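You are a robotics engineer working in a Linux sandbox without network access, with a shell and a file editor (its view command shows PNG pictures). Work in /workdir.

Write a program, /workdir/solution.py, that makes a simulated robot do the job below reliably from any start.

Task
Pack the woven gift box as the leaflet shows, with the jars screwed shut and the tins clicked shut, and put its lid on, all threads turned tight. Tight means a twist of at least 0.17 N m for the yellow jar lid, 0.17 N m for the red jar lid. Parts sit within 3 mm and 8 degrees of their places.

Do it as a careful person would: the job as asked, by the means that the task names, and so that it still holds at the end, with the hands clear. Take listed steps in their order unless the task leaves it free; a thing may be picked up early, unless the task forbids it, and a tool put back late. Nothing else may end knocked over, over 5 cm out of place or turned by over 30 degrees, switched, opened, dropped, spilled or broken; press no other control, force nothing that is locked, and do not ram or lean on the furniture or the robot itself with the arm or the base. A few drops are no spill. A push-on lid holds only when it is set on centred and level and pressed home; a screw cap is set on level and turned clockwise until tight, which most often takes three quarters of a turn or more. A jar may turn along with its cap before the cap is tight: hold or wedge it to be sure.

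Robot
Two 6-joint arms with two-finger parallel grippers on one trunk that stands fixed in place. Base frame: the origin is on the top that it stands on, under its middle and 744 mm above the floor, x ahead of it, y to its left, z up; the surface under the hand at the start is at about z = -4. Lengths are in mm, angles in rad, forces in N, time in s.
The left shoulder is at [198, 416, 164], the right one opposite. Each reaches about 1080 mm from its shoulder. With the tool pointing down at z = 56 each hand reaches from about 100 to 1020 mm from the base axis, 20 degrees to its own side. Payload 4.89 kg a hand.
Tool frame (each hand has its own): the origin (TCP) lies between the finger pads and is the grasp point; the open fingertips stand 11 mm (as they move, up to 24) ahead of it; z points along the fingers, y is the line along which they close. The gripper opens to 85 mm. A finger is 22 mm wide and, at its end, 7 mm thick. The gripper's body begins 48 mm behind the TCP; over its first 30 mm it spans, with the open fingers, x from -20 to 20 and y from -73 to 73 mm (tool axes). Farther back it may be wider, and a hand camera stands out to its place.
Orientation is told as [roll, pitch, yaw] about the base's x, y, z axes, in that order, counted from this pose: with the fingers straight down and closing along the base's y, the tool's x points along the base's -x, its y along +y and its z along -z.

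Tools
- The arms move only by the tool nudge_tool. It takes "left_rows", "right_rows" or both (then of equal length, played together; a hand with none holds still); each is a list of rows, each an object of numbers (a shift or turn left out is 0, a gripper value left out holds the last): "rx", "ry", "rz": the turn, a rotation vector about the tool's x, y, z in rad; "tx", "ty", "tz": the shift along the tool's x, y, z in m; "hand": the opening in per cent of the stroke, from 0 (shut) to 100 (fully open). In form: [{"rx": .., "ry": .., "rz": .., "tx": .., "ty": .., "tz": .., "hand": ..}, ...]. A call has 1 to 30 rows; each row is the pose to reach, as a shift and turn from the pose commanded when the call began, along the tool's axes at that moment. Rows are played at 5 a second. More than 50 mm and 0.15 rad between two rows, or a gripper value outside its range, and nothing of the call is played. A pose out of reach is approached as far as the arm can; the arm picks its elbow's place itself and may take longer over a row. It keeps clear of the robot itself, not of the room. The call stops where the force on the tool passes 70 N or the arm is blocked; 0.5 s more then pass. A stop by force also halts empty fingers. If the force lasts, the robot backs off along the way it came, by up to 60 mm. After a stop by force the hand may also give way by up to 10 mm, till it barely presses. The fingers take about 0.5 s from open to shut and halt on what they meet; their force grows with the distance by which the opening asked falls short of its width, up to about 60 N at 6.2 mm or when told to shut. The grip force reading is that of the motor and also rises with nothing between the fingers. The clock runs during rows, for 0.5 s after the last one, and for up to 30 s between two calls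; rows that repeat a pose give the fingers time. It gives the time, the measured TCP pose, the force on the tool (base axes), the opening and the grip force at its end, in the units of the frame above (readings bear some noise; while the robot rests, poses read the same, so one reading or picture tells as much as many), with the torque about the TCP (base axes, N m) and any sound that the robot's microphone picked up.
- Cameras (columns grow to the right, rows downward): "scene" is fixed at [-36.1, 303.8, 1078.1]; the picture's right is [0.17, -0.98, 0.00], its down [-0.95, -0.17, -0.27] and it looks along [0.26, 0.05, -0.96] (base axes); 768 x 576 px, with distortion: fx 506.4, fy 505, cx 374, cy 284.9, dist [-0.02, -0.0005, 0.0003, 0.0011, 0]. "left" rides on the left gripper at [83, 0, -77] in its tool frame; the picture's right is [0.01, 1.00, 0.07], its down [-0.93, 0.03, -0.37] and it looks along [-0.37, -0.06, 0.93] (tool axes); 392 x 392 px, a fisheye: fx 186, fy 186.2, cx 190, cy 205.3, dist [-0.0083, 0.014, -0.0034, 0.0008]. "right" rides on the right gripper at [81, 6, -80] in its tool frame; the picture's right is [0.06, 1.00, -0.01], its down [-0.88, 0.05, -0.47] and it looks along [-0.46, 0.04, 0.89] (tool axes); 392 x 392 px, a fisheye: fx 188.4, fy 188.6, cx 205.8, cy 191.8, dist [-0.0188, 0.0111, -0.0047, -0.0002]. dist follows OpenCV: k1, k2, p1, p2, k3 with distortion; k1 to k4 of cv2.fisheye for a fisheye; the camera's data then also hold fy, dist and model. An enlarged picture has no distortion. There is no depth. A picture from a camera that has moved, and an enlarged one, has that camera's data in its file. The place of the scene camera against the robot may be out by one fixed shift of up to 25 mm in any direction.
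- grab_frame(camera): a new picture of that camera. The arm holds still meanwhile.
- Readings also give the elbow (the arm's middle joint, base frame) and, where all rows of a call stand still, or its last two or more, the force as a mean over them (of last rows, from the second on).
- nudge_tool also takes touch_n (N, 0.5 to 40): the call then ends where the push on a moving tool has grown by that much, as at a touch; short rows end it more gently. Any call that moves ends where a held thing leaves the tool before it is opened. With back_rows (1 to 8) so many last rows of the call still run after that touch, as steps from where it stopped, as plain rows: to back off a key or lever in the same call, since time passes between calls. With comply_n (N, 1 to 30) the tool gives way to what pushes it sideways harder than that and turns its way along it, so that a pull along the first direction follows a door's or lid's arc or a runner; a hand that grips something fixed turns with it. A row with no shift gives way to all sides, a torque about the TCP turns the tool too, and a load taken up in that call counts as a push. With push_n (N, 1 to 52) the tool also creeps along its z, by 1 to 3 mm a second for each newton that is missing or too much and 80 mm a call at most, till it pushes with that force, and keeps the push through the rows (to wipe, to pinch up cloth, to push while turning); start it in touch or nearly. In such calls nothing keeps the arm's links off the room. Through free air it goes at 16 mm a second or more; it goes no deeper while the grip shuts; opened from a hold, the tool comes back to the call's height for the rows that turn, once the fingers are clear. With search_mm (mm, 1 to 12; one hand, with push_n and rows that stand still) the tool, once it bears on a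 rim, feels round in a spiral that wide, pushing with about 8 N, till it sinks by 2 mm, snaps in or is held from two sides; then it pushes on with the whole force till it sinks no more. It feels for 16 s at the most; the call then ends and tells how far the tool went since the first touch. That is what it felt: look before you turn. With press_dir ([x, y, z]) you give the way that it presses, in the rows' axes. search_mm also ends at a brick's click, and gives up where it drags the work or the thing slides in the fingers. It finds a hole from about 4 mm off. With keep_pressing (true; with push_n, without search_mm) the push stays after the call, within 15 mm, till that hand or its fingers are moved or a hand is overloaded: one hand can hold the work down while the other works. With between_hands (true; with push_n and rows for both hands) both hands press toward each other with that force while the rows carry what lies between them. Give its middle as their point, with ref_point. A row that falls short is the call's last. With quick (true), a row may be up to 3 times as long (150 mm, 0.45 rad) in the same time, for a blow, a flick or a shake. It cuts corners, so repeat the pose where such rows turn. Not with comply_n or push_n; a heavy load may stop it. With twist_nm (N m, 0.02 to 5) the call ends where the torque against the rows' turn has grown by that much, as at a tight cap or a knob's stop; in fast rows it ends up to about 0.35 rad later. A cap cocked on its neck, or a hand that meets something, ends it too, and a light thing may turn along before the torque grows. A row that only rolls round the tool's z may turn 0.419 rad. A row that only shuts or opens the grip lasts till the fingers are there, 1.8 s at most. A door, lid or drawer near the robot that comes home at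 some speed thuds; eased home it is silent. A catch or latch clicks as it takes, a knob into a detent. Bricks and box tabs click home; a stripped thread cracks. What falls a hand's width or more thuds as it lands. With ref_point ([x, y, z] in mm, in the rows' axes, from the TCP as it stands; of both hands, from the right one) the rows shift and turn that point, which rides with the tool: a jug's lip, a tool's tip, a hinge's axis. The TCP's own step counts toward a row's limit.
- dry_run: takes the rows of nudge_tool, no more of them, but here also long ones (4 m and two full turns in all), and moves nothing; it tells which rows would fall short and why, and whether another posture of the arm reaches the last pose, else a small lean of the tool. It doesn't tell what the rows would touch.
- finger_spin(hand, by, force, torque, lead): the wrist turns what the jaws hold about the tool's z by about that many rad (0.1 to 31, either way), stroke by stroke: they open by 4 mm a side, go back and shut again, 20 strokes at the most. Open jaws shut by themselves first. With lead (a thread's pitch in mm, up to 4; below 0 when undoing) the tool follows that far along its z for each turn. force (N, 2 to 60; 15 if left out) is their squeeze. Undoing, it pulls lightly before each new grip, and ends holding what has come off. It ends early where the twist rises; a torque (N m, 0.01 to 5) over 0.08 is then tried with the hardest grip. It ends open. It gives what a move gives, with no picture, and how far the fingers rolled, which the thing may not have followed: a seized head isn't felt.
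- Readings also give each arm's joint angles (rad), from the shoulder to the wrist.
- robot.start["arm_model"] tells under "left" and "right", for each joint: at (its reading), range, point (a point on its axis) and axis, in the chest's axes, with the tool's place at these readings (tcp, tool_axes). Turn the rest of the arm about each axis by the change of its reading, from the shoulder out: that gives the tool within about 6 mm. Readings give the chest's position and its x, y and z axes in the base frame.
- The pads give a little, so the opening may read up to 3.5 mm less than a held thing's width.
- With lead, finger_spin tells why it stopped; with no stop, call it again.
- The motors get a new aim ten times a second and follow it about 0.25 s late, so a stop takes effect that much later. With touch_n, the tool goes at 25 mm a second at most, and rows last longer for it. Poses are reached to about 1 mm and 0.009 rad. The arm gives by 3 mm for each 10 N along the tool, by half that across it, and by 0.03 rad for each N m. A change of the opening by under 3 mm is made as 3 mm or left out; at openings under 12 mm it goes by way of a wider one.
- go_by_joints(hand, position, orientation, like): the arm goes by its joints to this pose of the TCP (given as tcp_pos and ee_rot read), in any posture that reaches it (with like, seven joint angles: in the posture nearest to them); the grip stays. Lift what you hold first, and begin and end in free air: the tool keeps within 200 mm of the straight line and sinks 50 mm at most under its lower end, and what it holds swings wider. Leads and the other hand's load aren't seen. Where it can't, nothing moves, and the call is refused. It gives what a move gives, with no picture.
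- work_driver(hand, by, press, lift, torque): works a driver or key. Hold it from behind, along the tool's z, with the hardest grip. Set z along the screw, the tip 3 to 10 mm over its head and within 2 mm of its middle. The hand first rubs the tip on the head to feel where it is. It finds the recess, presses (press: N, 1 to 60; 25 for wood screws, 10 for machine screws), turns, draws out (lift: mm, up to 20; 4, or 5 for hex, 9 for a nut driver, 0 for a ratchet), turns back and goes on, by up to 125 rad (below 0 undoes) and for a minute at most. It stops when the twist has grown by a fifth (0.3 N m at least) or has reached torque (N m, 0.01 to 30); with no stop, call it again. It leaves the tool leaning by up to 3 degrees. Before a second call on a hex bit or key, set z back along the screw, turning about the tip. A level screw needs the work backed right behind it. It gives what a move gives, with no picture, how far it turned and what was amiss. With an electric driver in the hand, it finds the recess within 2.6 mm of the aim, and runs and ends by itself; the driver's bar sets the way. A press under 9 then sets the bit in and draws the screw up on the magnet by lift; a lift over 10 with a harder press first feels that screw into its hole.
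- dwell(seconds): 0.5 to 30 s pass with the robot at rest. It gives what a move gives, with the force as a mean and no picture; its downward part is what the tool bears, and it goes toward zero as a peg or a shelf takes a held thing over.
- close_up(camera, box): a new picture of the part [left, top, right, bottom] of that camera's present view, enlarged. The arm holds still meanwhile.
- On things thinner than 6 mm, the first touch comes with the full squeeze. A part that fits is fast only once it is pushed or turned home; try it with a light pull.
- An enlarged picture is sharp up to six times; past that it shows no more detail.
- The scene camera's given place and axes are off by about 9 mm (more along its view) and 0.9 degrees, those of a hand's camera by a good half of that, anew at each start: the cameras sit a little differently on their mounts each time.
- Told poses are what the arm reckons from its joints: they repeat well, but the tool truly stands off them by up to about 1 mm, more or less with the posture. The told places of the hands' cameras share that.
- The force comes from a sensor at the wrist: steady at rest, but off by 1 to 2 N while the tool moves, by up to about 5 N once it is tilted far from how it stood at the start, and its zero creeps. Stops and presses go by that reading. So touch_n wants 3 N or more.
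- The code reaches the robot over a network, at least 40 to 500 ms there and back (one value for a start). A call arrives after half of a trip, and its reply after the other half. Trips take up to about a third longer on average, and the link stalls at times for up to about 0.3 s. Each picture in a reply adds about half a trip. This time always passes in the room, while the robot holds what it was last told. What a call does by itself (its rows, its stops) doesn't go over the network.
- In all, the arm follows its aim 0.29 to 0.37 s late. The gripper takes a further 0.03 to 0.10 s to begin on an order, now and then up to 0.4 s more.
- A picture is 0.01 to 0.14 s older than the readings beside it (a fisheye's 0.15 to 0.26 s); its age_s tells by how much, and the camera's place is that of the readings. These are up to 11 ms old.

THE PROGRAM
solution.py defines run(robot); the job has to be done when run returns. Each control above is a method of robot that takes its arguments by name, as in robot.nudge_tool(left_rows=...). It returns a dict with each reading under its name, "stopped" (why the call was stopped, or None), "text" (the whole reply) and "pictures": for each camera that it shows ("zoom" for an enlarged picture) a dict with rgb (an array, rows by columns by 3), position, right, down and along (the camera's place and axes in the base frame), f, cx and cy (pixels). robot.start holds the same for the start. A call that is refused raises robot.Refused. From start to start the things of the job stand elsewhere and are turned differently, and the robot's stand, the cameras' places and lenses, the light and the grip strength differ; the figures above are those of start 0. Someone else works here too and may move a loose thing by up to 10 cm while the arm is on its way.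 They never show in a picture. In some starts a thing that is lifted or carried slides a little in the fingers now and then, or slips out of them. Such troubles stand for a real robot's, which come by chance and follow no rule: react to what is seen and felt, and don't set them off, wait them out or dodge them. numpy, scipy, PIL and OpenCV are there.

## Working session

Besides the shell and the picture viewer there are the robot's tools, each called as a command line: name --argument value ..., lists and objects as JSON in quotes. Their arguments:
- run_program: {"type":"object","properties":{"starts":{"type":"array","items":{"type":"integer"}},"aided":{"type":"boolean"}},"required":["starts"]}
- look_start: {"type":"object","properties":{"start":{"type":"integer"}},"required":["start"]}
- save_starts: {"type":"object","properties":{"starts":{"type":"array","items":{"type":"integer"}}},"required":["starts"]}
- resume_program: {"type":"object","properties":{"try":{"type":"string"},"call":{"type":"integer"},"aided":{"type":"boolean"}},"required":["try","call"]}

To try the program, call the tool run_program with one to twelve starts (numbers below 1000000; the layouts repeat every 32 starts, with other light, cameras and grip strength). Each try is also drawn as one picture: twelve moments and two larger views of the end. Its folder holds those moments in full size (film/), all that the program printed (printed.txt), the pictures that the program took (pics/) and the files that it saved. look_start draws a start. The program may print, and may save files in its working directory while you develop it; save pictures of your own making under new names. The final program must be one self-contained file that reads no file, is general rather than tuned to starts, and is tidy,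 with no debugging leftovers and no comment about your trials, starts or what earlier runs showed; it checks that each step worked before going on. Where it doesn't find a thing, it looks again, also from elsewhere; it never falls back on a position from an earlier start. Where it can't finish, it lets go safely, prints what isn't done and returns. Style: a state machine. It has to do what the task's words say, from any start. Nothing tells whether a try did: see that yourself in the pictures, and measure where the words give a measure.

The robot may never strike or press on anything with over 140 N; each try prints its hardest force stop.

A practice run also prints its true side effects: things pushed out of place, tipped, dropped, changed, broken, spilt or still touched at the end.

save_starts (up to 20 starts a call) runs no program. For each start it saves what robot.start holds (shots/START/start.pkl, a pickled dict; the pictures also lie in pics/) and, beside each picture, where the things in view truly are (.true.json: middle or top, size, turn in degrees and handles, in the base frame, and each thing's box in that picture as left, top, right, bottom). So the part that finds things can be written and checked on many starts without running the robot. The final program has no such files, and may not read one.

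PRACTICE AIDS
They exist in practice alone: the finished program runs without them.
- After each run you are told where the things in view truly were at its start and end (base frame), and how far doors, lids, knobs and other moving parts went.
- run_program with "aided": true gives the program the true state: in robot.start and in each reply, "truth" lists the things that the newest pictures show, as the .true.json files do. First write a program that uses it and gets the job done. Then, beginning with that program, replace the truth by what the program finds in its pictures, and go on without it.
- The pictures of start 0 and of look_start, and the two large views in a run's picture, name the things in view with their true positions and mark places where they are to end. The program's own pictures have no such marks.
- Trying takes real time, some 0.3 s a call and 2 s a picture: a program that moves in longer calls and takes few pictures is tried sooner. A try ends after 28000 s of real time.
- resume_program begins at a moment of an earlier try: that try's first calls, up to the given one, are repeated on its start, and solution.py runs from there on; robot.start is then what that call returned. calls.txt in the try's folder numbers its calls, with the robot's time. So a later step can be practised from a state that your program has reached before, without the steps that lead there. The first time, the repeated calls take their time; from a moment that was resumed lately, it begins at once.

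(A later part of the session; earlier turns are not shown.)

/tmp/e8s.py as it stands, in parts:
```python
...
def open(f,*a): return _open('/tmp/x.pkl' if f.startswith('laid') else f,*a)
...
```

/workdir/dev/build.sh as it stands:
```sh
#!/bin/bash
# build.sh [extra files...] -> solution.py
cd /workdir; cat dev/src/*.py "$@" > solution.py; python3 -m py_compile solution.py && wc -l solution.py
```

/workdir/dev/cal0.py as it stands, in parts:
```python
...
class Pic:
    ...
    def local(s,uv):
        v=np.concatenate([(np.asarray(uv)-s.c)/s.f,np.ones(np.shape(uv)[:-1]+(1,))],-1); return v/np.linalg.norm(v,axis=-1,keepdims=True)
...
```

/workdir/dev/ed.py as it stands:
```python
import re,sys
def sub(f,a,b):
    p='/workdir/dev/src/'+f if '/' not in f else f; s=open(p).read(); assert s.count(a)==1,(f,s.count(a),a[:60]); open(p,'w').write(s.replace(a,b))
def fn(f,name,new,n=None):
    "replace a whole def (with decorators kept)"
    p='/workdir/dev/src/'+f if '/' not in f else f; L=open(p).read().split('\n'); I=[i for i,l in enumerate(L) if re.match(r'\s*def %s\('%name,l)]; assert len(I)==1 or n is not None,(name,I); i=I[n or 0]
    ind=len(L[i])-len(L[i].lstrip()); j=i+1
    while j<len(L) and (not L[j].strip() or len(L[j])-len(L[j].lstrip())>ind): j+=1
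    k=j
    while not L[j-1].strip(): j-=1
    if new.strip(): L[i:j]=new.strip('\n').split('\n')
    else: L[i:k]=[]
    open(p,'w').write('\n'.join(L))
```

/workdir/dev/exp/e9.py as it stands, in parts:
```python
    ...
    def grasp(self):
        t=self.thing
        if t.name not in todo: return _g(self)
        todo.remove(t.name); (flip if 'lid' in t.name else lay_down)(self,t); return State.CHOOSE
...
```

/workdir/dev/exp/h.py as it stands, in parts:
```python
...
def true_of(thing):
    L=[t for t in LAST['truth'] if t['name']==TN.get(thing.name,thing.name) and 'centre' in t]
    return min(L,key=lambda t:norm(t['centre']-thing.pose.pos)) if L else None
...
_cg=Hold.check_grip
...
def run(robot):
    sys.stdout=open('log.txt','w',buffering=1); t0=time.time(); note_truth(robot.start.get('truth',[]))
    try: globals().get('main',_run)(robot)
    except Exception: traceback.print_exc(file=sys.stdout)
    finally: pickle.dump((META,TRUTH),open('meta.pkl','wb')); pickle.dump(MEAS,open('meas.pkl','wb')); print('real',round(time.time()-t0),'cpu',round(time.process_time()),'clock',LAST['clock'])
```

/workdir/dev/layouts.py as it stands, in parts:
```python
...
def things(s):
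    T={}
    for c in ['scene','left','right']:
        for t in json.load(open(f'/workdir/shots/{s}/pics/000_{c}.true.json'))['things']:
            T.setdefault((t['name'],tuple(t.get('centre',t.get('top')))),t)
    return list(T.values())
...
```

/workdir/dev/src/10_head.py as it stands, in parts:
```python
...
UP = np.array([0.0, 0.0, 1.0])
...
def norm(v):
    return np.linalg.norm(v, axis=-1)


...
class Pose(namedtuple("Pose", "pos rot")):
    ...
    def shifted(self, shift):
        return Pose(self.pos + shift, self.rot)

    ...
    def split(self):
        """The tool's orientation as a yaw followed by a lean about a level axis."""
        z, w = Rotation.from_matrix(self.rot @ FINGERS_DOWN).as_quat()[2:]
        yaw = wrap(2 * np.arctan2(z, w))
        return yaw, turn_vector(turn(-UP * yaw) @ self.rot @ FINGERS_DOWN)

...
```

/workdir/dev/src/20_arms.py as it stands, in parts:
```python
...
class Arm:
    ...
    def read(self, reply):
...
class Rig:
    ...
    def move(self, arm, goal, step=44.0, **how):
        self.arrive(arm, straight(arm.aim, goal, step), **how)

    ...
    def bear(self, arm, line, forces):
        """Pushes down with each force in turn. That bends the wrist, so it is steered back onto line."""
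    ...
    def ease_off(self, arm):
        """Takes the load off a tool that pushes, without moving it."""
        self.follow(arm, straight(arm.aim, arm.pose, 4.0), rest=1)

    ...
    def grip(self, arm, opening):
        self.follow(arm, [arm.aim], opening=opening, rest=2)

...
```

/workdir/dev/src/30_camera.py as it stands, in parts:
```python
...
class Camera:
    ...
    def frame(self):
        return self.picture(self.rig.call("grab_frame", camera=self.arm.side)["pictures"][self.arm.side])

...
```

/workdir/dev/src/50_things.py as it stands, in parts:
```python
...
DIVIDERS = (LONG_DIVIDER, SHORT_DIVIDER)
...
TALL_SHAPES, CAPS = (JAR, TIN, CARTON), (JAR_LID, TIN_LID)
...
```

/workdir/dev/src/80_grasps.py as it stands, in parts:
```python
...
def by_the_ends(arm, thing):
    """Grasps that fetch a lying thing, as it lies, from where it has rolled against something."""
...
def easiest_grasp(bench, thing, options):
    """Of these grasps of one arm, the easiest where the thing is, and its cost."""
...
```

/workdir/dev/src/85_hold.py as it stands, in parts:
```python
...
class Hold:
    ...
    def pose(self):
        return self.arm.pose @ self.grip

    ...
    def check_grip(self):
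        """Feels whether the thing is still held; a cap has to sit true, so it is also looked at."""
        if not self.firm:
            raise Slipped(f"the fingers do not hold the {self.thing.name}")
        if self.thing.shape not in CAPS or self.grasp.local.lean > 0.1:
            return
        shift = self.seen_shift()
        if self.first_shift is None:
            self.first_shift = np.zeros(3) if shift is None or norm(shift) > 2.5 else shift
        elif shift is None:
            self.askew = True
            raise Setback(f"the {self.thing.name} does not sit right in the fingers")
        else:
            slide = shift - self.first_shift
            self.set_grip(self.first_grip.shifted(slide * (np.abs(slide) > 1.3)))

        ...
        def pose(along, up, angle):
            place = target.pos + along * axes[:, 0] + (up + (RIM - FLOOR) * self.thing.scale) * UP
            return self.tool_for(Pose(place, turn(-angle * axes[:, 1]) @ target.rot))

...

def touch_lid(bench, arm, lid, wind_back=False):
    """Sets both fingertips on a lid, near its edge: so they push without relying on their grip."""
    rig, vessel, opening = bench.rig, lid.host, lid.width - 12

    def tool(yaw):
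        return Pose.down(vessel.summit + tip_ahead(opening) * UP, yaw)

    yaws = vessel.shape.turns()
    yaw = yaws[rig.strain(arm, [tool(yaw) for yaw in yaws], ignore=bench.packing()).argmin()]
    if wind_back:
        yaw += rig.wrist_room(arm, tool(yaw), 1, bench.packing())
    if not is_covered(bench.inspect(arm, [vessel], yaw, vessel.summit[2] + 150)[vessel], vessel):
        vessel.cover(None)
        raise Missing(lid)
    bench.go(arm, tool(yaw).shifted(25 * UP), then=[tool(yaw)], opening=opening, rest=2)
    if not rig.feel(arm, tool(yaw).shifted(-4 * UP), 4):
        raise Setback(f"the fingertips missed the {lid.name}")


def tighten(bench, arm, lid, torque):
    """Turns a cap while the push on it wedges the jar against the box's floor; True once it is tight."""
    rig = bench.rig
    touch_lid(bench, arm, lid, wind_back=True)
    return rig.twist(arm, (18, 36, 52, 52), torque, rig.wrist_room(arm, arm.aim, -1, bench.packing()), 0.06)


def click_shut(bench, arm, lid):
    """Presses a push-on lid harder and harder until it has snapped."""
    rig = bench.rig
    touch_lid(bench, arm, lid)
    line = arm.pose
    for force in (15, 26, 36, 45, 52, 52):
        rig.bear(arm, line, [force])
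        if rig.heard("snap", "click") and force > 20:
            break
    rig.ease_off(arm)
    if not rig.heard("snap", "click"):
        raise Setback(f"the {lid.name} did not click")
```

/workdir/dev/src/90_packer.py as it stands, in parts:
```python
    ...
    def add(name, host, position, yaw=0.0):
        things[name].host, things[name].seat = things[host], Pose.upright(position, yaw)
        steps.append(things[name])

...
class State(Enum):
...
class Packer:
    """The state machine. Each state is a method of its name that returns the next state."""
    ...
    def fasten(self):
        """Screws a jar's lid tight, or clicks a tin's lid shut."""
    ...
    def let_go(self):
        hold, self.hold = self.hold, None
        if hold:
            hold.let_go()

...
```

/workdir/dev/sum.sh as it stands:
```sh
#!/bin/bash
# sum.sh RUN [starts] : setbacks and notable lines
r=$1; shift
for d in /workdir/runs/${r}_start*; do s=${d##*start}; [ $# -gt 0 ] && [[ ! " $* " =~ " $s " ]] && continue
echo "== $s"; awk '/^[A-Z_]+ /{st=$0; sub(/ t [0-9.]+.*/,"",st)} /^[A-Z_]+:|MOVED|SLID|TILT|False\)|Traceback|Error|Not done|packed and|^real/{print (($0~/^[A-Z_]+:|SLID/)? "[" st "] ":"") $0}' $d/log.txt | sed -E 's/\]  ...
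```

```bash
cd /workdir && python3 - <<'E'
exec(open('dev/ed.py').read())
sub('85_hold.py','if self.thing.shape not in CAPS or self.grasp.local.lean > 0.1:','if self.thing.shape not in CAPS or self.origin.tips or self.grasp.local.lean > 0.1:')
E
cat dev/exp/e9.py | cut -c1-260
```

```text
BLIND=[False]
def lay_down(p,thing):
    b,rig=p.bench,p.rig; home=thing.pose
    opts=[easiest_grasp(b,thing,[(c+2*(a not in b.calibrated),g) for c,g in leaning(a,thing) if abs(g.local.lean-0.77)<0.03]) for a in rig.arms]
    cost,g=min(opts,key=lambda o:o[0]); print('LAY',thing.name,g and g.arm.side,cost)
    if not g: return
    rng=np.random.default_rng(int(abs(home.pos[1]))); lean=np.sign(g.local.rot[2,0])*(np.pi/2-g.local.lean); best=(np.inf,None); arm=g.arm
    for _ in range(10):
        spot=home.pos+rng.uniform(10,60)*heading(rng.uniform(0,7))
        poses=[Pose.down(spot,y,lean)@g.local.inverse() for y in np.arange(12)*np.pi/6+rng.random()]
        poses=[q.shifted(spot-q.ahead(36).pos).at_height(b.table+thing.shape.half[0]*thing.scale) for q in poses]
        how=dict(opening=g.width+5,ignore=[thing])
        c=rig.strain(arm,[g.tool(q) for q in poses],least=2,**how)+rng.random(12)*0.5+0.5*rig.strain(arm,[g.before(q).shifted(30*UP) for q in poses],**how)
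        c+=[np.inf*1 if min(k.gaps(placed_balls(thing.shape.balls()*thing.scale,*q)).min() for k in b.obstacles([thing])[1:])<8 or q.pos[0]<20 else 0 for q in poses]
        if c.min()<best[0] and g._replace(gap=5).has_room(rig,poses[c.argmin()],[thing]): best=(c.min(),poses[c.argmin()])
    t=best[1]
    if not t: return
    p.arm=arm; thing.failed=[0]
    try: h=p.hold=take(b,g,thing)
    finally: thing.failed=[]
    p.aside=True; h.check_grip(); h.raise_to(b.table+90); h.put_down(t); p.let_go(); print('  LAID',thing.summit,thing.pose.rot[:,2])
    b.go(arm,Pose.down(at_height(b.box.pose.pos,200),arm.pose.yaw) if 0 else arm.aim.shifted(60*UP)); thing.pose=home
_m2=Bench.measure
Bench.measure=lambda self,pictures,thing,*a,**k: None if thing.pose.tips and BLIND[0] else _m2(self,pictures,thing,*a,**k)
def flip(p,thing):
    b=p.bench; F=Pose.tipped(thing.shape.height*thing.scale*UP,0,2); print('FLIP',thing.name); home=thing.pose
    for stage in range(2):
        believed=replace(thing,pose=(thing.pose@F).at_rest()); b.held=thing
        cost,g=min((easiest_grasp(b,believed,[(c+(a not in b.calibrated),g) for c,g in leaning(a,believed) if g.stance.tips<2]) for a in p.rig.arms),key=lambda o:o[0]); b.held=None
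        if not g: return
        p.arm=g.arm
        if not stage: b.inspect(p.arm,[thing],g.tool(believed.pose).yaw,b.table+215)
        thing.pose=(thing.pose@F).at_rest(); thing.failed=[0]; BLIND[0]=True
        try: h=p.hold=take(b,g,thing); h.check_grip(); p.aside=True; p.put_aside()
        finally: thing.failed=[]; BLIND[0]=False; thing.pose=(thing.pose@F).at_rest()
    b.go(p.arm,p.arm.aim.shifted(60*UP)); thing.pose=Pose.upright(at_height(thing.pose.pos,b.table))
def main(robot):
    p=Packer(robot); start=int(os.getcwd().split('start')[-1]) if 'start' in os.getcwd() else int(robot.rng.integers(99))
    todo=[('yellow jar','red jar')[start%2],('green tin','blue tin')[start//2%2]]+[[('purple carton','white carton')[start//3%2]],[('yellow lid','red lid','green lid','blue lid')[start//3%4]],[]][start%3]
    _g=Packer.grasp
    def grasp(self):
        t=self.thing
        if t.name not in todo: return _g(self)
        todo.remove(t.name); (flip if 'lid' in t.name else lay_down)(self,t); return State.CHOOSE
    Packer.grasp=grasp
    p.run()
```

```bash
cd /workdir && sed 's/for stage in range(2):/for stage in range(1):/' dev/exp/e9.py | sed '/^def main/,$d' > dev/exp/e12.py && cat >> dev/exp/e12.py <<'E'
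def main(robot):
    global choose_grasp
    p=Packer(robot); start=int(os.getcwd().split('start')[-1]) if 'start' in os.getcwd() else int(robot.rng.integers(99))
    todo=[('yellow jar','red jar')[start%2],('green tin','blue tin')[start//2%2],('purple carton','white carton')[start//3%2],('yellow lid','red lid')[start%2],('green lid','blue lid')[start//2%2]]
    names=list(todo); ends=set(); _g=Packer.grasp; _c=Packer.choose; _cg=choose_grasp
    def choose_grasp(b,t,arm):
        if t.pose.tips==1 and t.name not in ends:
            c,g=min((easiest_grasp(b,t,by_the_ends(a,t)) for a in b.rig.arms),key=lambda o:o[0])
            if g: return g,True
        return _cg(b,t,arm)
    def choose(self):
        self.steps=[t for t in self.steps if t.name in names]; return _c(self)
    def grasp(self):
        t=self.thing
        if t.name in todo: todo.remove(t.name); (flip if 'lid' in t.name else lay_down)(self,t); return State.CHOOSE
        r=_g(self)
        if abs(self.grasp_plan.local.rot[2,1])>.9: ends.add(t.name); print('ENDS: taken',t.name)
        if not t.pose.tips: print('UPRIGHT:',t.name); self.let_go(); t.packed=True
        return r
    Packer.grasp=grasp; Packer.choose=choose
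    p.run()
E
python3 dev/sim.py '[2,6]' 0 dev/exp/e12.py 2>&1 | tail -4 | cut -c1-700; grep -h -E "ENDS|UPRIGHT" /tmp/sim/2.txt | tr '\n' ' '; dev/build.sh dev/exp/h.py dev/exp/e12.py
```

```text
6 OK 916 cpu 28 {'lean red jar': 3, 'aside red jar': 2, 'lean blue tin': 3, 'aside blue tin': 2, 'lean red lid': 3, 'aside red lid': 3, 'lean blue lid': 3, 'aside blue lid': 3, 'lean white carton': 3, 'aside white carton': 2} {'long divider at red lid in travel<hover<put_down<put_aside hand': -4, 'long divider at red lid in feel<put_down<put_aside<run<main hand': -17, 'long divider at red lid in grip<let_go<let_go<put_aside<run hand': -17, 'long divider at red lid in move<back_out<let_go<let_go<put_aside hand': -24, 'long divider at red lid in grip<take<take<grasp<grasp hand': -12, 'long divider at red lid in travel<view<take<take hand': -9} {'ENDS: taken red jar': 1, 'UPRIGHT: red jar': 1, 
2 OK 932 cpu 34 {'lean yellow jar': 3, 'aside yellow jar': 2, 'lean blue tin': 3, 'aside blue tin': 2, 'lean yellow lid': 3, 'aside yellow lid': 3, 'lean blue lid': 3, 'aside blue lid': 3, 'lean white carton': 3, 'aside white carton': 2} {'long divider at yellow lid in feel<take<take<grasp<grasp hand': -5, 'long divider at yellow lid in grip<take<take<grasp<grasp hand': -4, 'first short divider at yellow lid in grip<take<take<grasp<grasp hand': -6} {'ENDS: taken yellow jar': 1, 'UPRIGHT: yellow jar': 1, 'ENDS: taken blue tin': 1, 'UPRIGHT: blue tin': 1, 'ENDS: taken yellow lid': 1, 'UPRIGHT: yellow lid': 1, 'ENDS: taken blue lid': 1, 'UPRIGHT: blue lid': 1, 'ENDS: taken white carton': 1, 'UP
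ENDS: taken yellow jar UPRIGHT: yellow jar ENDS: taken blue tin UPRIGHT: blue tin ENDS: taken yellow lid UPRIGHT: yellow lid ENDS: taken blue lid UPRIGHT: blue lid ENDS: taken white carton UPRIGHT: white carton 2655 solution.py
```

```bash
cd /workdir && sed -i 's/if t.name in names\]; return/if t.name in names or t.shape in DIVIDERS]; return/; s/if not t.pose.tips: print/if not t.pose.tips and t.name in names: print/' dev/exp/e12.py && python3 dev/sim.py '[2,6]' 0 dev/exp/e12.py 2>&1 | tail -4 | sed -E 's/\{.lean[^}]*\}//' | cut -c1-200; dev/build.sh dev/exp/h.py dev/exp/e12.py
```

```text
6 OK 1055 cpu 32   {'ENDS: taken red jar': 1, 'UPRIGHT: red jar': 1, 'ENDS: taken blue tin': 1, 'UPRIGHT: blue tin': 1, 'ENDS: taken red lid': 1, 'UPRIGHT: red lid': 1, 'ENDS: taken blue lid': 1, 'UPR
2 OK 1077 cpu 39   {'ENDS: taken yellow jar': 1, 'UPRIGHT: yellow jar': 1, 'ENDS: taken blue tin': 1, 'UPRIGHT: blue tin': 1, 'ENDS: taken yellow lid': 1, 'UPRIGHT: yellow lid': 1, 'ENDS: taken blue l
2655 solution.py
```

run_program --starts '[262,259,272,261]' --aided true

```text
start 262: the program ran to its end; ended at 1081 s after 514 calls; force stops 0; side effects: none; picture: runs/033_start262/film.png
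truly, at the start (base frame, mm): woven gift box middle [340.0, 31.0, 25.0], turned -88.0 degrees; woven lid middle [269.0, -240.0, 42.0], turned -59.0 degrees; long divider middle [514.0, 39.0, 26.0], turned 86.0 degrees; short divider middle [445.0, 44.0, 26.0], turned 86.0 degrees; short divider middle [479.0, 42.0, 26.0], turned 86.0 degrees; yellow turmeric jar middle [194.0, -40.0, 36.0], turned 171.0 degrees; red ginger jar middle [501.0, 215.0, 36.0], turned -155.0 degrees; green fingerroot tin middle [177.0, 39.0, 36.0], turned 120.0 degrees; blue galangal tin middle [343.0, 167.0, 36.0], turned 171.0 degrees; purple tea carton middle [224.0, 299.0, 37.0], turned -93.0 degrees; white tea carton middle [525.0, -268.0, 37.0], turned 58.0 degrees; yellow jar lid middle [464.0, 171.0, 7.0], turned 107.0 degrees; red jar lid middle [425.0, 359.0, 7.0], turned 140.0 degrees; green tin lid middle [168.0, 162.0, 7.0], turned 114.0 degrees; blue tin lid middle [355.0, 277.0, 7.0], turned -86.0 degrees; leaflet middle [645.0, 49.0, 135.0], turned -95.0 degrees
truly, at the end (base frame, mm): woven gift box middle [338.0, 34.0, 25.0], turned -88.0 degrees; woven lid middle [269.0, -240.0, 42.0], turned -59.0 degrees; long divider middle [338.0, 34.0, 26.0], turned 92.0 degrees; short divider middle [339.0, 5.0, 26.0], turned 2.0 degrees; short divider middle [337.0, 62.0, 26.0], turned -178.0 degrees; yellow turmeric jar middle [370.0, -114.0, 36.0], turned 66.0 degrees; red ginger jar middle [501.0, 215.0, 36.0], turned -155.0 degrees; green fingerroot tin middle [177.0, 39.0, 36.0], turned 120.0 degrees; blue galangal tin middle [324.0, 216.0, 36.0], turned -179.0 degrees; purple tea carton middle [224.0, 299.0, 37.0], turned -93.0 degrees; white tea carton middle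 [466.0, -67.0, 37.0], turned -180.0 degrees; yellow jar lid middle [443.0, -138.0, 7.0], turned 99.0 degrees; red jar lid middle [425.0, 359.0, 7.0], turned 140.0 degrees; green tin lid middle [168.0, 162.0, 7.0], turned 114.0 degrees; blue tin lid middle [417.0, 270.0, 7.0], turned -20.0 degrees; brass collar middle [398.0, -387.0, 9.0], turned -48.0 degrees

start 259: the program ran to its end; ended at 1345 s after 544 calls; force stops 0; side effects: none; picture: runs/033_start259/film.png
truly, at the start (base frame, mm): woven gift box middle [301.0, 50.0, 23.0], turned -80.0 degrees; woven lid middle [362.0, -205.0, 40.0], turned 95.0 degrees; long divider middle [453.0, 98.0, 24.0], turned 99.0 degrees; short divider middle [389.0, 88.0, 24.0], turned 99.0 degrees; short divider middle [421.0, 93.0, 24.0], turned 99.0 degrees; yellow turmeric jar middle [97.0, -105.0, 34.0], turned 165.0 degrees; red ginger jar middle [276.0, 248.0, 34.0], turned 115.0 degrees; green fingerroot tin middle [157.0, -217.0, 34.0], turned 38.0 degrees; blue galangal tin middle [85.0, 216.0, 34.0], turned 46.0 degrees; white tea carton middle [346.0, 271.0, 35.0], turned -87.0 degrees; purple tea carton middle [346.0, 387.0, 35.0], turned -127.0 degrees; yellow jar lid middle [173.0, 23.0, 6.0], turned 23.0 degrees; red jar lid middle [162.0, -112.0, 6.0], turned -31.0 degrees; green tin lid middle [285.0, 372.0, 6.0], turned 160.0 degrees; blue tin lid middle [165.0, 237.0, 6.0], turned 38.0 degrees; leaflet middle [606.0, 106.0, 141.0], turned -84.0 degrees
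truly, at the end (base frame, mm): woven gift box middle [301.0, 51.0, 23.0], turned -80.0 degrees; woven lid middle [362.0, -205.0, 40.0], turned 95.0 degrees; long divider middle [300.0, 51.0, 24.0], turned 100.0 degrees; short divider middle [306.0, 24.0, 24.0], turned 10.0 degrees; short divider middle [296.0, 78.0, 24.0], turned -170.0 degrees; yellow turmeric jar middle [97.0, -105.0, 34.0], turned 165.0 degrees; red ginger jar middle [130.0, 103.0, 34.0], turned 138.0 degrees; green fingerroot tin middle [157.0, -217.0, 34.0], turned 38.0 degrees; blue galangal tin middle [442.0, -19.0, 34.0], turned 176.0 degrees; white tea carton middle [346.0, 271.0, 35.0], turned -87.0 degrees; purple tea carton middle [201.0, -66.0, 35.0], turned -90.0 degrees; yellow jar lid middle [173.0, 23.0, 6.0], turned 23.0 degrees; red jar lid middle [418.0, 246.0, 6.0], turned 68.0 degrees; green tin lid middle [285.0, 372.0, 6.0], turned 160.0 degrees; blue tin lid middle [154.0, 173.0, 6.0], turned 76.0 degrees; hopper middle [512.0, -518.0, 21.0], turned -70.0 degrees
truly, parts that move: yellow key slides from 0 (shut) to 2 (open) mm: -0 at the start, -0 to -0 on the way, -0 at the end

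start 272: the program ran to its end; ended at 1446 s after 668 calls; force stops 0; side effects: none; picture: runs/033_start272/film.png
truly, at the start (base frame, mm): woven gift box middle [344.0, 145.0, 15.0], turned -99.0 degrees; woven lid middle [365.0, -77.0, 31.0], turned -104.0 degrees; long divider middle [512.0, 124.0, 16.0], turned 89.0 degrees; short divider middle [448.0, 125.0, 16.0], turned -91.0 degrees; short divider middle [480.0, 125.0, 16.0], turned 89.0 degrees; yellow turmeric jar middle [275.0, 314.0, 26.0], turned -136.0 degrees; red ginger jar middle [251.0, -23.0, 26.0], turned 55.0 degrees; green fingerroot tin middle [188.0, 65.0, 26.0], turned 97.0 degrees; blue galangal tin middle [527.0, 353.0, 26.0], turned -82.0 degrees; white tea carton middle [354.0, 429.0, 27.0], turned 95.0 degrees; purple tea carton middle [494.0, 469.0, 27.0], turned -149.0 degrees; yellow jar lid middle [402.0, 277.0, -1.0], turned -103.0 degrees; red jar lid middle [228.0, 392.0, -1.0], turned -1.0 degrees; green tin lid middle [420.0, 500.0, -1.0], turned -81.0 degrees; blue tin lid middle [242.0, 165.0, -1.0], turned 154.0 degrees; slotted holder middle [480.0, 125.0, 1.0], turned -91.0 degrees
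truly, at the end (base frame, mm): woven gift box middle [344.0, 144.0, 15.0], turned -99.0 degrees; woven lid middle [365.0, -77.0, 31.0], turned -104.0 degrees; long divider middle [343.0, 145.0, 16.0], turned 81.0 degrees; short divider middle [348.0, 171.0, 16.0], turned -9.0 degrees; short divider middle [340.0, 118.0, 16.0], turned 171.0 degrees; yellow turmeric jar middle [465.0, 246.0, 26.0], turned -168.0 degrees; red ginger jar middle [251.0, -23.0, 26.0], turned 55.0 degrees; green fingerroot tin middle [178.0, 127.0, 26.0], turned -45.0 degrees; blue galangal tin middle [527.0, 353.0, 26.0], turned -82.0 degrees; white tea carton middle [354.0, 429.0, 27.0], turned 95.0 degrees; purple tea carton middle [490.0, 29.0, 27.0], turned -180.0 degrees; yellow jar lid middle [370.0, 294.0, -1.0], turned -176.0 degrees; red jar lid middle [228.0, 392.0, -1.0], turned -1.0 degrees; green tin lid middle [418.0, 366.0, -1.0], turned 105.0 degrees; blue tin lid middle [242.0, 165.0, -1.0], turned 154.0 degrees; leaflet middle [587.0, -613.0, 115.0], turned -95.0 degrees

start 261: the program ran to its end; ended at 1307 s after 623 calls; force stops 0; side effects: none; picture: runs/033_start261/film.png
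truly, at the start (base frame, mm): woven gift box middle [322.0, 206.0, 23.0], turned -94.0 degrees; woven lid middle [541.0, -96.0, 40.0], turned 162.0 degrees; long divider middle [514.0, 262.0, 24.0], turned 85.0 degrees; short divider middle [446.0, 270.0, 24.0], turned 84.0 degrees; short divider middle [480.0, 266.0, 24.0], turned 84.0 degrees; yellow turmeric jar middle [351.0, 471.0, 34.0], turned 10.0 degrees; red ginger jar middle [115.0, 40.0, 34.0], turned 161.0 degrees; green fingerroot tin middle [216.0, 429.0, 34.0], turned -153.0 degrees; blue galangal tin middle [543.0, 532.0, 34.0], turned 86.0 degrees; purple tea carton middle [290.0, 549.0, 35.0], turned 166.0 degrees; white tea carton middle [150.0, 227.0, 35.0], turned -167.0 degrees; yellow jar lid middle [298.0, 640.0, 5.0], turned 148.0 degrees; red jar lid middle [391.0, 345.0, 5.0], turned 89.0 degrees; green tin lid middle [588.0, 589.0, 5.0], turned 167.0 degrees; blue tin lid middle [374.0, 571.0, 5.0], turned 1.0 degrees; rhizome middle [200.0, 795.0, 11.0], turned 72.0 degrees
truly, at the end (base frame, mm): woven gift box middle [322.0, 207.0, 23.0], turned -94.0 degrees; woven lid middle [541.0, -96.0, 40.0], turned 162.0 degrees; long divider middle [322.0, 208.0, 24.0], turned 86.0 degrees; short divider middle [320.0, 179.0, 24.0], turned 176.0 degrees; short divider middle [324.0, 236.0, 24.0], turned 176.0 degrees; yellow turmeric jar middle [351.0, 471.0, 34.0], turned 10.0 degrees; red ginger jar middle [442.0, 149.0, 34.0], turned -173.0 degrees; green fingerroot tin middle [323.0, 54.0, 34.0], turned 151.0 degrees; blue galangal tin middle [543.0, 532.0, 34.0], turned 86.0 degrees; purple tea carton middle [290.0, 549.0, 35.0], turned 166.0 degrees; white tea carton middle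 [201.0, 175.0, 35.0], turned -90.0 degrees; yellow jar lid middle [298.0, 640.0, 5.0], turned 148.0 degrees; red jar lid middle [177.0, 55.0, 5.0], turned 159.0 degrees; green tin lid middle [465.0, 365.0, 5.0], turned 171.0 degrees; blue tin lid middle [374.0, 571.0, 5.0], turned 1.0 degrees; leaflet middle [548.0, -506.0, 133.0], turned -97.0 degrees
```

```bash
cd /workdir; W=130 dev/sum.sh 033 | grep -v -E '^real|packed and|TILT|MOVED|last seen|UPRIGHT|\.\.\.x|other way up' | sed -E 's/^\[GRASP.*\] taken/ends:/' | tr '\n' ';' | cut -c1-2500; echo; grep -h -B1 "^ENDS" runs/033_*/log.txt | grep grip | tr -s ' ' | tr '\n' ';'
```

```text
== 259;[GRASP red jar right # 222] red jar;ends: blue tin;[GRASP blue tin right # 292] blue tin;ends: red lid;[GRASP red lid right # 369] red lid;ends: blue lid;[GRASP blue lid right # 449] blue lid;ends: purple carton;[GRASP purple carton right # 530] purple carton;== 261;ends: red jar;[GRASP red jar right # 240] red jar;ends: green tin;[GRASP green tin right # 317] green tin;ends: red lid;[GRASP red lid right # 454] red lid;ends: green lid;[GRASP green lid left # 529] green lid;ends: white carton;[GRASP white carton right # 608] white carton;== 262;[LAY yellow jar right 1.2070741040259305] it slipped out of the fingers;ends: yellow jar;[GRASP yellow jar right # 229] yellow jar;[LAY blue tin right 1.4323139094222395] the fingers do not hold the blue tin;[GRASP blue tin right # 265] blue tin;ends: yellow lid;[GRASP yellow lid right # 345] yellow lid;ends: blue lid;[GRASP blue lid right # 422] blue lid;ends: white carton;[GRASP white carton right # 499] white carton;== 272;ends: yellow jar;[GRASP yellow jar right # 240] yellow jar;ends: green tin;[GRASP green tin right # 326] green tin;ends: yellow lid;[GRASP yellow lid right # 401] yellow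 lid;ends: green lid;[GRASP green lid right # 511] the fingers do not hold the green lid;[GRASP green lid left # 576] green lid;ends: purple carton;[GRASP purple carton left # 655] purple carton;

 grip w 69.2/69.3 F 29 ; grip w 14.4/14.4 F 57 ; grip w 14.4/14.4 F 63 ; grip w 72.0/72.1 F 5 ; grip w 72.4/72.0 F 23 ; grip w 72.1/72.0 F 22 ; grip w 15.1/15.0 F 37 ; grip w 14.8/15.0 F 33 ; grip w 74.8/75.0 F 4 ; grip w 73.3/73.0 F 30 ; grip w 15.2/15.2 F 61 ; grip w 15.2/15.2 F 59 ; grip w 75.6/76.1 F 4 ; grip w 68.1/67.6 F 18 ; grip w 67.5/67.6 F 17 ; grip w 14.1/14.1 F 28 ; grip w 14.1/14.1 F 25 ; grip w 69.9/70.4 F 3 ;
```

```bash
cd /workdir && grep -B4 -A5 "do not hold" runs/033_start262/log.txt | tr -s ' ' | cut -c1-150; echo; grep -B4 -A5 "do not hold" runs/033_start272/log.txt | tr -s ' ' | cut -c1-150
```

```text
UPRIGHT: yellow jar
LAY blue tin right 1.4323139094222395
 m21 blue tin [341.8 167.7 -1.6] d [-0.8 -0.1 1.3] sup 0.82 0.77 err [-1.2 0.7 -0.4] 
 grip w 38.8/42.6 F 0 
GRASP: the fingers do not hold the blue tin
GRASP blue tin right # 251 t 510.2 yaw -1.6 lean 0.0 [10.5, 18.0] False
 m22 blue tin [331.7 177.2 -0.9] d [-9.9 9.5 0.0] sup 0.07 0.09 err [ 7.7 -38.8 -0.4] 
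GRASP: the blue tin is not where it was last seen
SEARCH blue tin right # 254 t 515.1
 find blue tin [(0.43, 0)] [323.4 216.4 -2.3] err [-0.6 0.4 -1.8] 

GRASP: the green lid is the other way up
GRASP green lid right # 511 t 1096.5 yaw 0.8 lean 0.6 [10, 18] True
 m40 green lid [418.0 366.5 -7.8] d [ 0.4 0.8 -14.1] sup 0.99 0.98 err [0.0 0.5 0.2] TILT 180 tips 2
 grip w 31.2/39.4 F 0 
GRASP: the fingers do not hold the green lid
GRASP green lid left # 524 t 1128.4 yaw -2.1 lean 0.8 [10, 18] True
 m41 green lid [407.9 370.5 -7.8] d [ -9.7 3.7 -14.1] sup 0.02 0.04 err [87.9 11.5 0.2] TILT 180 tips 2
GRASP: the green lid is not where it was last seen
SEARCH green lid left # 531 t 1147.7
 find green lid [(0.41, 0), (0.3, 1), (0.23, 1)] [317.8 358.5 -13.3] err [-2.2 -0.5 -5.3] TILT 180
```

```bash
cd /workdir && cat > dev/drift.py <<'E'
import re,glob,sys,numpy as np
np.set_printoptions(precision=1,suppress=True,linewidth=200)
V=lambda s:np.array(s.split(),float)
R={'jar':[],'tin':[]}
for d in sorted(sum((glob.glob('/workdir/runs/%s_start*'%r) for r in sys.argv[1:]),[])):
    txt=open(d+'/log.txt').read()
    for m in re.finditer(r'CARRY (\w+) lid (left|right).*\n +m\d+ \w+ (jar|tin) \[(.*?)\] d.*\n(?: .*\n)*SET_LID_ON.*\n(?: .*\n)*FASTEN.*\n +m\d+ \w+ \w+ \[(.*?)\] d.*\n((?: +#.*\n)+)CHECK.*\n +m\d+ box \[.*?\] d \[(.*?)\].*\n +m\d+ \w+ \w+ \[(.*?)\] d.*\n.*?, \[([0-9.]+)',re.sub(r' +grip w.*\n','',txt)):
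        p0,p1,p2,db=V(m[4])[:2],V(m[5])[:2],V(m[8])[:2],V(m[7])[:2]; mir=1 if m[2]=='right' else -1
        rel=(p1-[60,-420*mir])*[1,mir]; a=np.arctan2(rel[1],rel[0])-np.arcsin(134/np.linalg.norm(rel)); A=np.array([[np.cos(a),np.sin(a)*mir],[-np.sin(a),np.cos(a)*mir]])
        calls=re.findall(r'\[([^\[]*?)\] yaw (\S+).* w (\S+)',m[6]); y=float(calls[-1][1]); T=np.array([[np.cos(y),np.sin(y)],[-np.sin(y),np.cos(y)]])
        ws=[float(c[2]) for c in calls]
        R[m[3]].append(np.r_[A@(p1-p0),A@(p2-p1),T@(p2-p1),A@db,A@(V(calls[-1][0])-V(calls[0][0]))[:2],np.ptp(ws),float(m[9])])
print('set-on(rad,tan) fasten(rad,tan) fasten(toolx,tooly) box(rad,tan) tcp(rad,tan) wspan final')
for k,v in R.items():
    v=np.array(v); print(k,len(v),'mean',v.mean(0),'\n   sd',v.std(0),'\n   worst finals',np.sort(v[:,-1])[-14:]); print(v[np.argsort(-v[:,-1])[:5]])
E
python3 dev/drift.py 031 032
```

```text
set-on(rad,tan) fasten(rad,tan) fasten(toolx,tooly) box(rad,tan) tcp(rad,tan) wspan final
jar 44 mean [ 0.   0.   0.1  0.2  0.3 -0.1  0.  -0.1  0.3  0.2  4.6  1.3] 
   sd [0.4 0.4 1.2 0.9 0.8 1.3 0.5 0.6 0.5 0.9 4.  1. ] 
   worst finals [1.6 1.6 1.7 1.8 1.8 1.8 1.9 2.  2.4 2.5 2.5 3.2 3.4 5.5]
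[[ 0.9  0.8 -0.9  0.3 -0.7 -0.7  0.1  0.4  0.7 -0.1  2.4  5.5]
 [-0.5 -0.  -1.1  2.4  0.5 -2.7 -0.2  0.6 -1.1  2.4  7.5  3.4]
 [-0.1 -0.5 -3.2 -3.  -2.1  3.9 -1.8 -1.6  1.4 -1.1  2.4  3.2]
 [-0.7  0.6  2.1  0.6  0.  -2.2  0.  -0.4  0.4  0.3 12.2  2.5]
 [ 0.6 -0.1  1.3  0.1  1.3  0.3  0.6 -0.1  0.4  0.9  9.6  2.5]]
tin 46 mean [ 0.1 -0.   0.2 -0.1  0.1 -0.3  0.1 -0.   0.1  0.   1.3  1.2] 
   sd [0.5 0.5 0.7 1.  0.3 1.2 0.4 0.2 0.4 0.3 1.4 0.9] 
   worst finals [1.2 1.3 1.5 1.6 1.8 1.8 1.8 2.  2.3 2.5 2.5 2.9 3.9 4.6]
[[ 0.3  0.7  1.8 -4.   0.3 -4.4 -0.  -0.1 -0.8  0.2  3.3  4.6]
 [-0.  -0.3 -1.7 -0.8  0.  -1.9  0.3  0.3  0.7  0.5  2.   3.9]
 [ 0.2 -0.3  1.2  1.4  0.3 -1.8 -0.2 -0.4 -0.4  0.3  2.   2.9]
 [ 0.6  0.2 -1.1 -2.4  0.1 -2.6  0.2 -0.3 -0.2 -0.1  2.   2.5]
 [-0.4  0.4  0.6  1.   0.6 -1.   0.3  0.  -0.1  0.5  0.7  2.5]]
```

```bash
cd /workdir && grep -h -B11 -E "=> \[\('(green|blue) tin', \[(2\.[4-9]|3|4)" runs/03[12]_*/log.txt | grep -v -E "^CHECK|SET_LID|grip w" | sed -E 's/ \((right|left) hand\)//; s/ +/ /g; s/ sup.*//' | cut -c1-125 | head -42
```

```text
 # 502 touch_n=4.0 row 24: touch [337.2 289.5 88.6] yaw 0.03 lean [-1 0] F [0 0 2] T 0.0 w 43.6
 # 503 push_n=10 snap [337.4 289.3 87.3] yaw 0.03 lean [1 2] F [ 0 -1 10] T 0.02 w 43.6
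FASTEN green lid left # 506 t 1198.0
 m60 green tin [337.7 289.8 -3.6] d [-0.3 0.3 -0.1]
 # 512 touch_n=4 row 12: touch [338.1 290.1 97.7] yaw 0.52 lean [-1 0] F [0 0 1] T 0.01 w 32.3
 # 513 push_n=15 [338.1 290.1 97.3] yaw 0.52 lean [3 0] F [ 0 -1 15] T 0.01 w 32.3
 # 514 push_n=26 [338.2 290.1 97.2] yaw 0.52 lean [0 0] F [ 0 1 27] T 0.0 w 30.7
 # 515 row 6: the held thing left the tool [337.7 289.8 97.7] yaw 0.52 lean [0 0] F [1 1 1] T 0.0 w 32.7
 m61 box [308.5 229.1 -7.9] d [-0.2 0.4 -0.2]
 m62 green tin [338.9 288.4 -3.6] d [ 1.3 -1.8 0.1]
 => [('green tin', [2.9, 0.06, 0.0], False)]
--
FASTEN green lid right # 457 t 915.8
 m66 green tin [274.0 112.6 0.6] d [-0.1 0.5 0.9]
 # 465 touch_n=4 row 12: touch [273.8 113.1 100.4] yaw 1.31 lean [-1 2] F [0 0 1] T -0.03 w 30.7
 # 466 push_n=15 [274.2 113.1 99.4] yaw 1.31 lean [3 4] F [-1 -1 15] T -0.03 w 31.4
 # 467 push_n=26 [273.8 113.1 98.0] yaw 1.31 lean [-5 0] F [ 0 0 27] T -0.03 w 32.0
 # 468 push_n=36 [274.3 113.3 97.3] yaw 1.31 lean [-6 1] F [ 0 -2 36] T -0.03 w 30.0
 # 469 push_n=45 snap [273.0 113.2 96.8] yaw 1.31 lean [10 3] F [-2 1 45] T -0.04 w 30.7
 # 471 row 3: the held thing left the tool [273.2 112.6 108.0] yaw 1.31 lean [12 -3] F [ 1 -1 0] T -0.04 w 28.7
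 m67 box [257.3 50.3 -4.6] d [ 0.1 -0.1 -0.5]
 m68 green tin [278.3 111.8 -0.7] d [ 4.2 -0.7 -0.8]
 => [('green tin', [4.62, -0.18, 0.0], False)]
--
 # 517 touch_n=4.0 row 24: touch [296.5 0.5 90.1] yaw 0.20 lean [0 0] F [0 0 2] T -0.03 w 41.9
FASTEN blue lid right # 521 t 1032.2
 m78 blue tin [295.9 0.4 0.6] d [-0.7 -0.3 0.9]
 # 527 touch_n=4 row 12: touch [296.2 0.0 100.3] yaw 2.88 lean [ 3 -1] F [0 0 2] T -0.03 w 30.7
 # 528 push_n=15 [296.0 0.4 99.4] yaw 2.88 lean [ 3 -1] F [ 0 -1 14] T -0.02 w 30.7
 # 529 push_n=26 snap [295.8 0.3 98.0] yaw 2.88 lean [6 0] F [ 0 -1 25] T -0.02 w 31.4
 m79 box [257.4 50.0 -4.1] d [0.2 0.2 0.1]
 m80 blue tin [295.6 1.5 -0.7] d [-0.5 0.9 -1.4]
 => [('blue tin', [2.51, -0.66, 0.0], False)]
--
 # 573 touch_n=4.0 row 25: touch [384.9 525.1 92.1] yaw 3.05 lean [0 0] F [0 0 1] T 0.01 w 43.2
FASTEN green lid left # 577 t 1122.8
 m80 green tin [385.2 525.1 1.9] d [ 0.2 -0.1 1.4]
 # 584 touch_n=4 row 12: touch [385.3 525.1 103.9] yaw -1.31 lean [-1 -3] F [0 0 2] T 0.0 w 32.0
 # 585 push_n=15 snap [385.5 525.1 101.9] yaw -1.31 lean [1 0] F [ 0 0 14] T -0.01 w 32.4
 # 586 push_n=26 [385.9 525.4 101.7] yaw -1.31 lean [-3 -2] F [-1 0 26] T 0.0 w 30.8
 # 587 row 6: the held thing left the tool [386.2 525.2 102.5] yaw -1.31 lean [-3 4] F [0 0 1] T 0.0 w 32.8
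 m81 box [352.8 469.1 -3.6] d [ 0.4 -0.0 -0.2]
```

```bash
cd /workdir && python3 - <<'E'
exec(open('dev/ed.py').read())
H='85_hold.py'
sub(H,'''def touch_lid(bench, arm, lid, wind_back=False):
    """Sets both fingertips on a lid, near its edge: so they push without relying on their grip."""
    rig, vessel, opening = bench.rig, lid.host, lid.width - 12
''','''def touch_lid(bench, arm, lid, opening, wind_back=False):
    """Sets both fingertips on top of a lid: so they push without relying on their grip."""
    rig, vessel = bench.rig, lid.host
''')
sub(H,'touch_lid(bench, arm, lid, wind_back=True)','touch_lid(bench, arm, lid, lid.width - 12, wind_back=True)')
sub(H,'    touch_lid(bench, arm, lid)\n','    touch_lid(bench, arm, lid, 0.0)\n')
E
cat > dev/exp/e13.py <<'E'

def main(robot):
    p=Packer(robot); _c=Packer.choose; _f=Packer.finish
    def choose(self):
        self.steps=[t for t in self.steps if t.name.split()[0] in('green','blue') or t.shape in DIVIDERS]; return _c(self)
    def finish(self):
        b,rig,arm=self.bench,self.rig,self.arm
        for i in range(15):
            lid=b.things[('green lid','blue lid')[i%2]]; v='ABC'[i%3]; tin=lid.host
            try:
                touch_lid(b,arm,lid,0.0 if v=='B' else lid.width-12); t0=np.subtract(true_of(tin)['centre'],0); line=arm.pose
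                rig.bear(arm,line,(15,26,36,45))
                if v=='C': rig.bear(arm,line,(26,12,3))
                rig.ease_off(arm); rig.move(arm,arm.aim.shifted(35*UP),step=8); b.cameras[arm].frame()
                print('DRIFT',v,((true_of(tin)['centre']-t0)@line.rot)[:2])
            except Setback as e: print('X:',e)
        return _f(self)
    Packer.finish=finish; Packer.choose=choose
    p.run()
E
dev/build.sh dev/exp/h.py dev/exp/e13.py
```

```text
2616 solution.py
```

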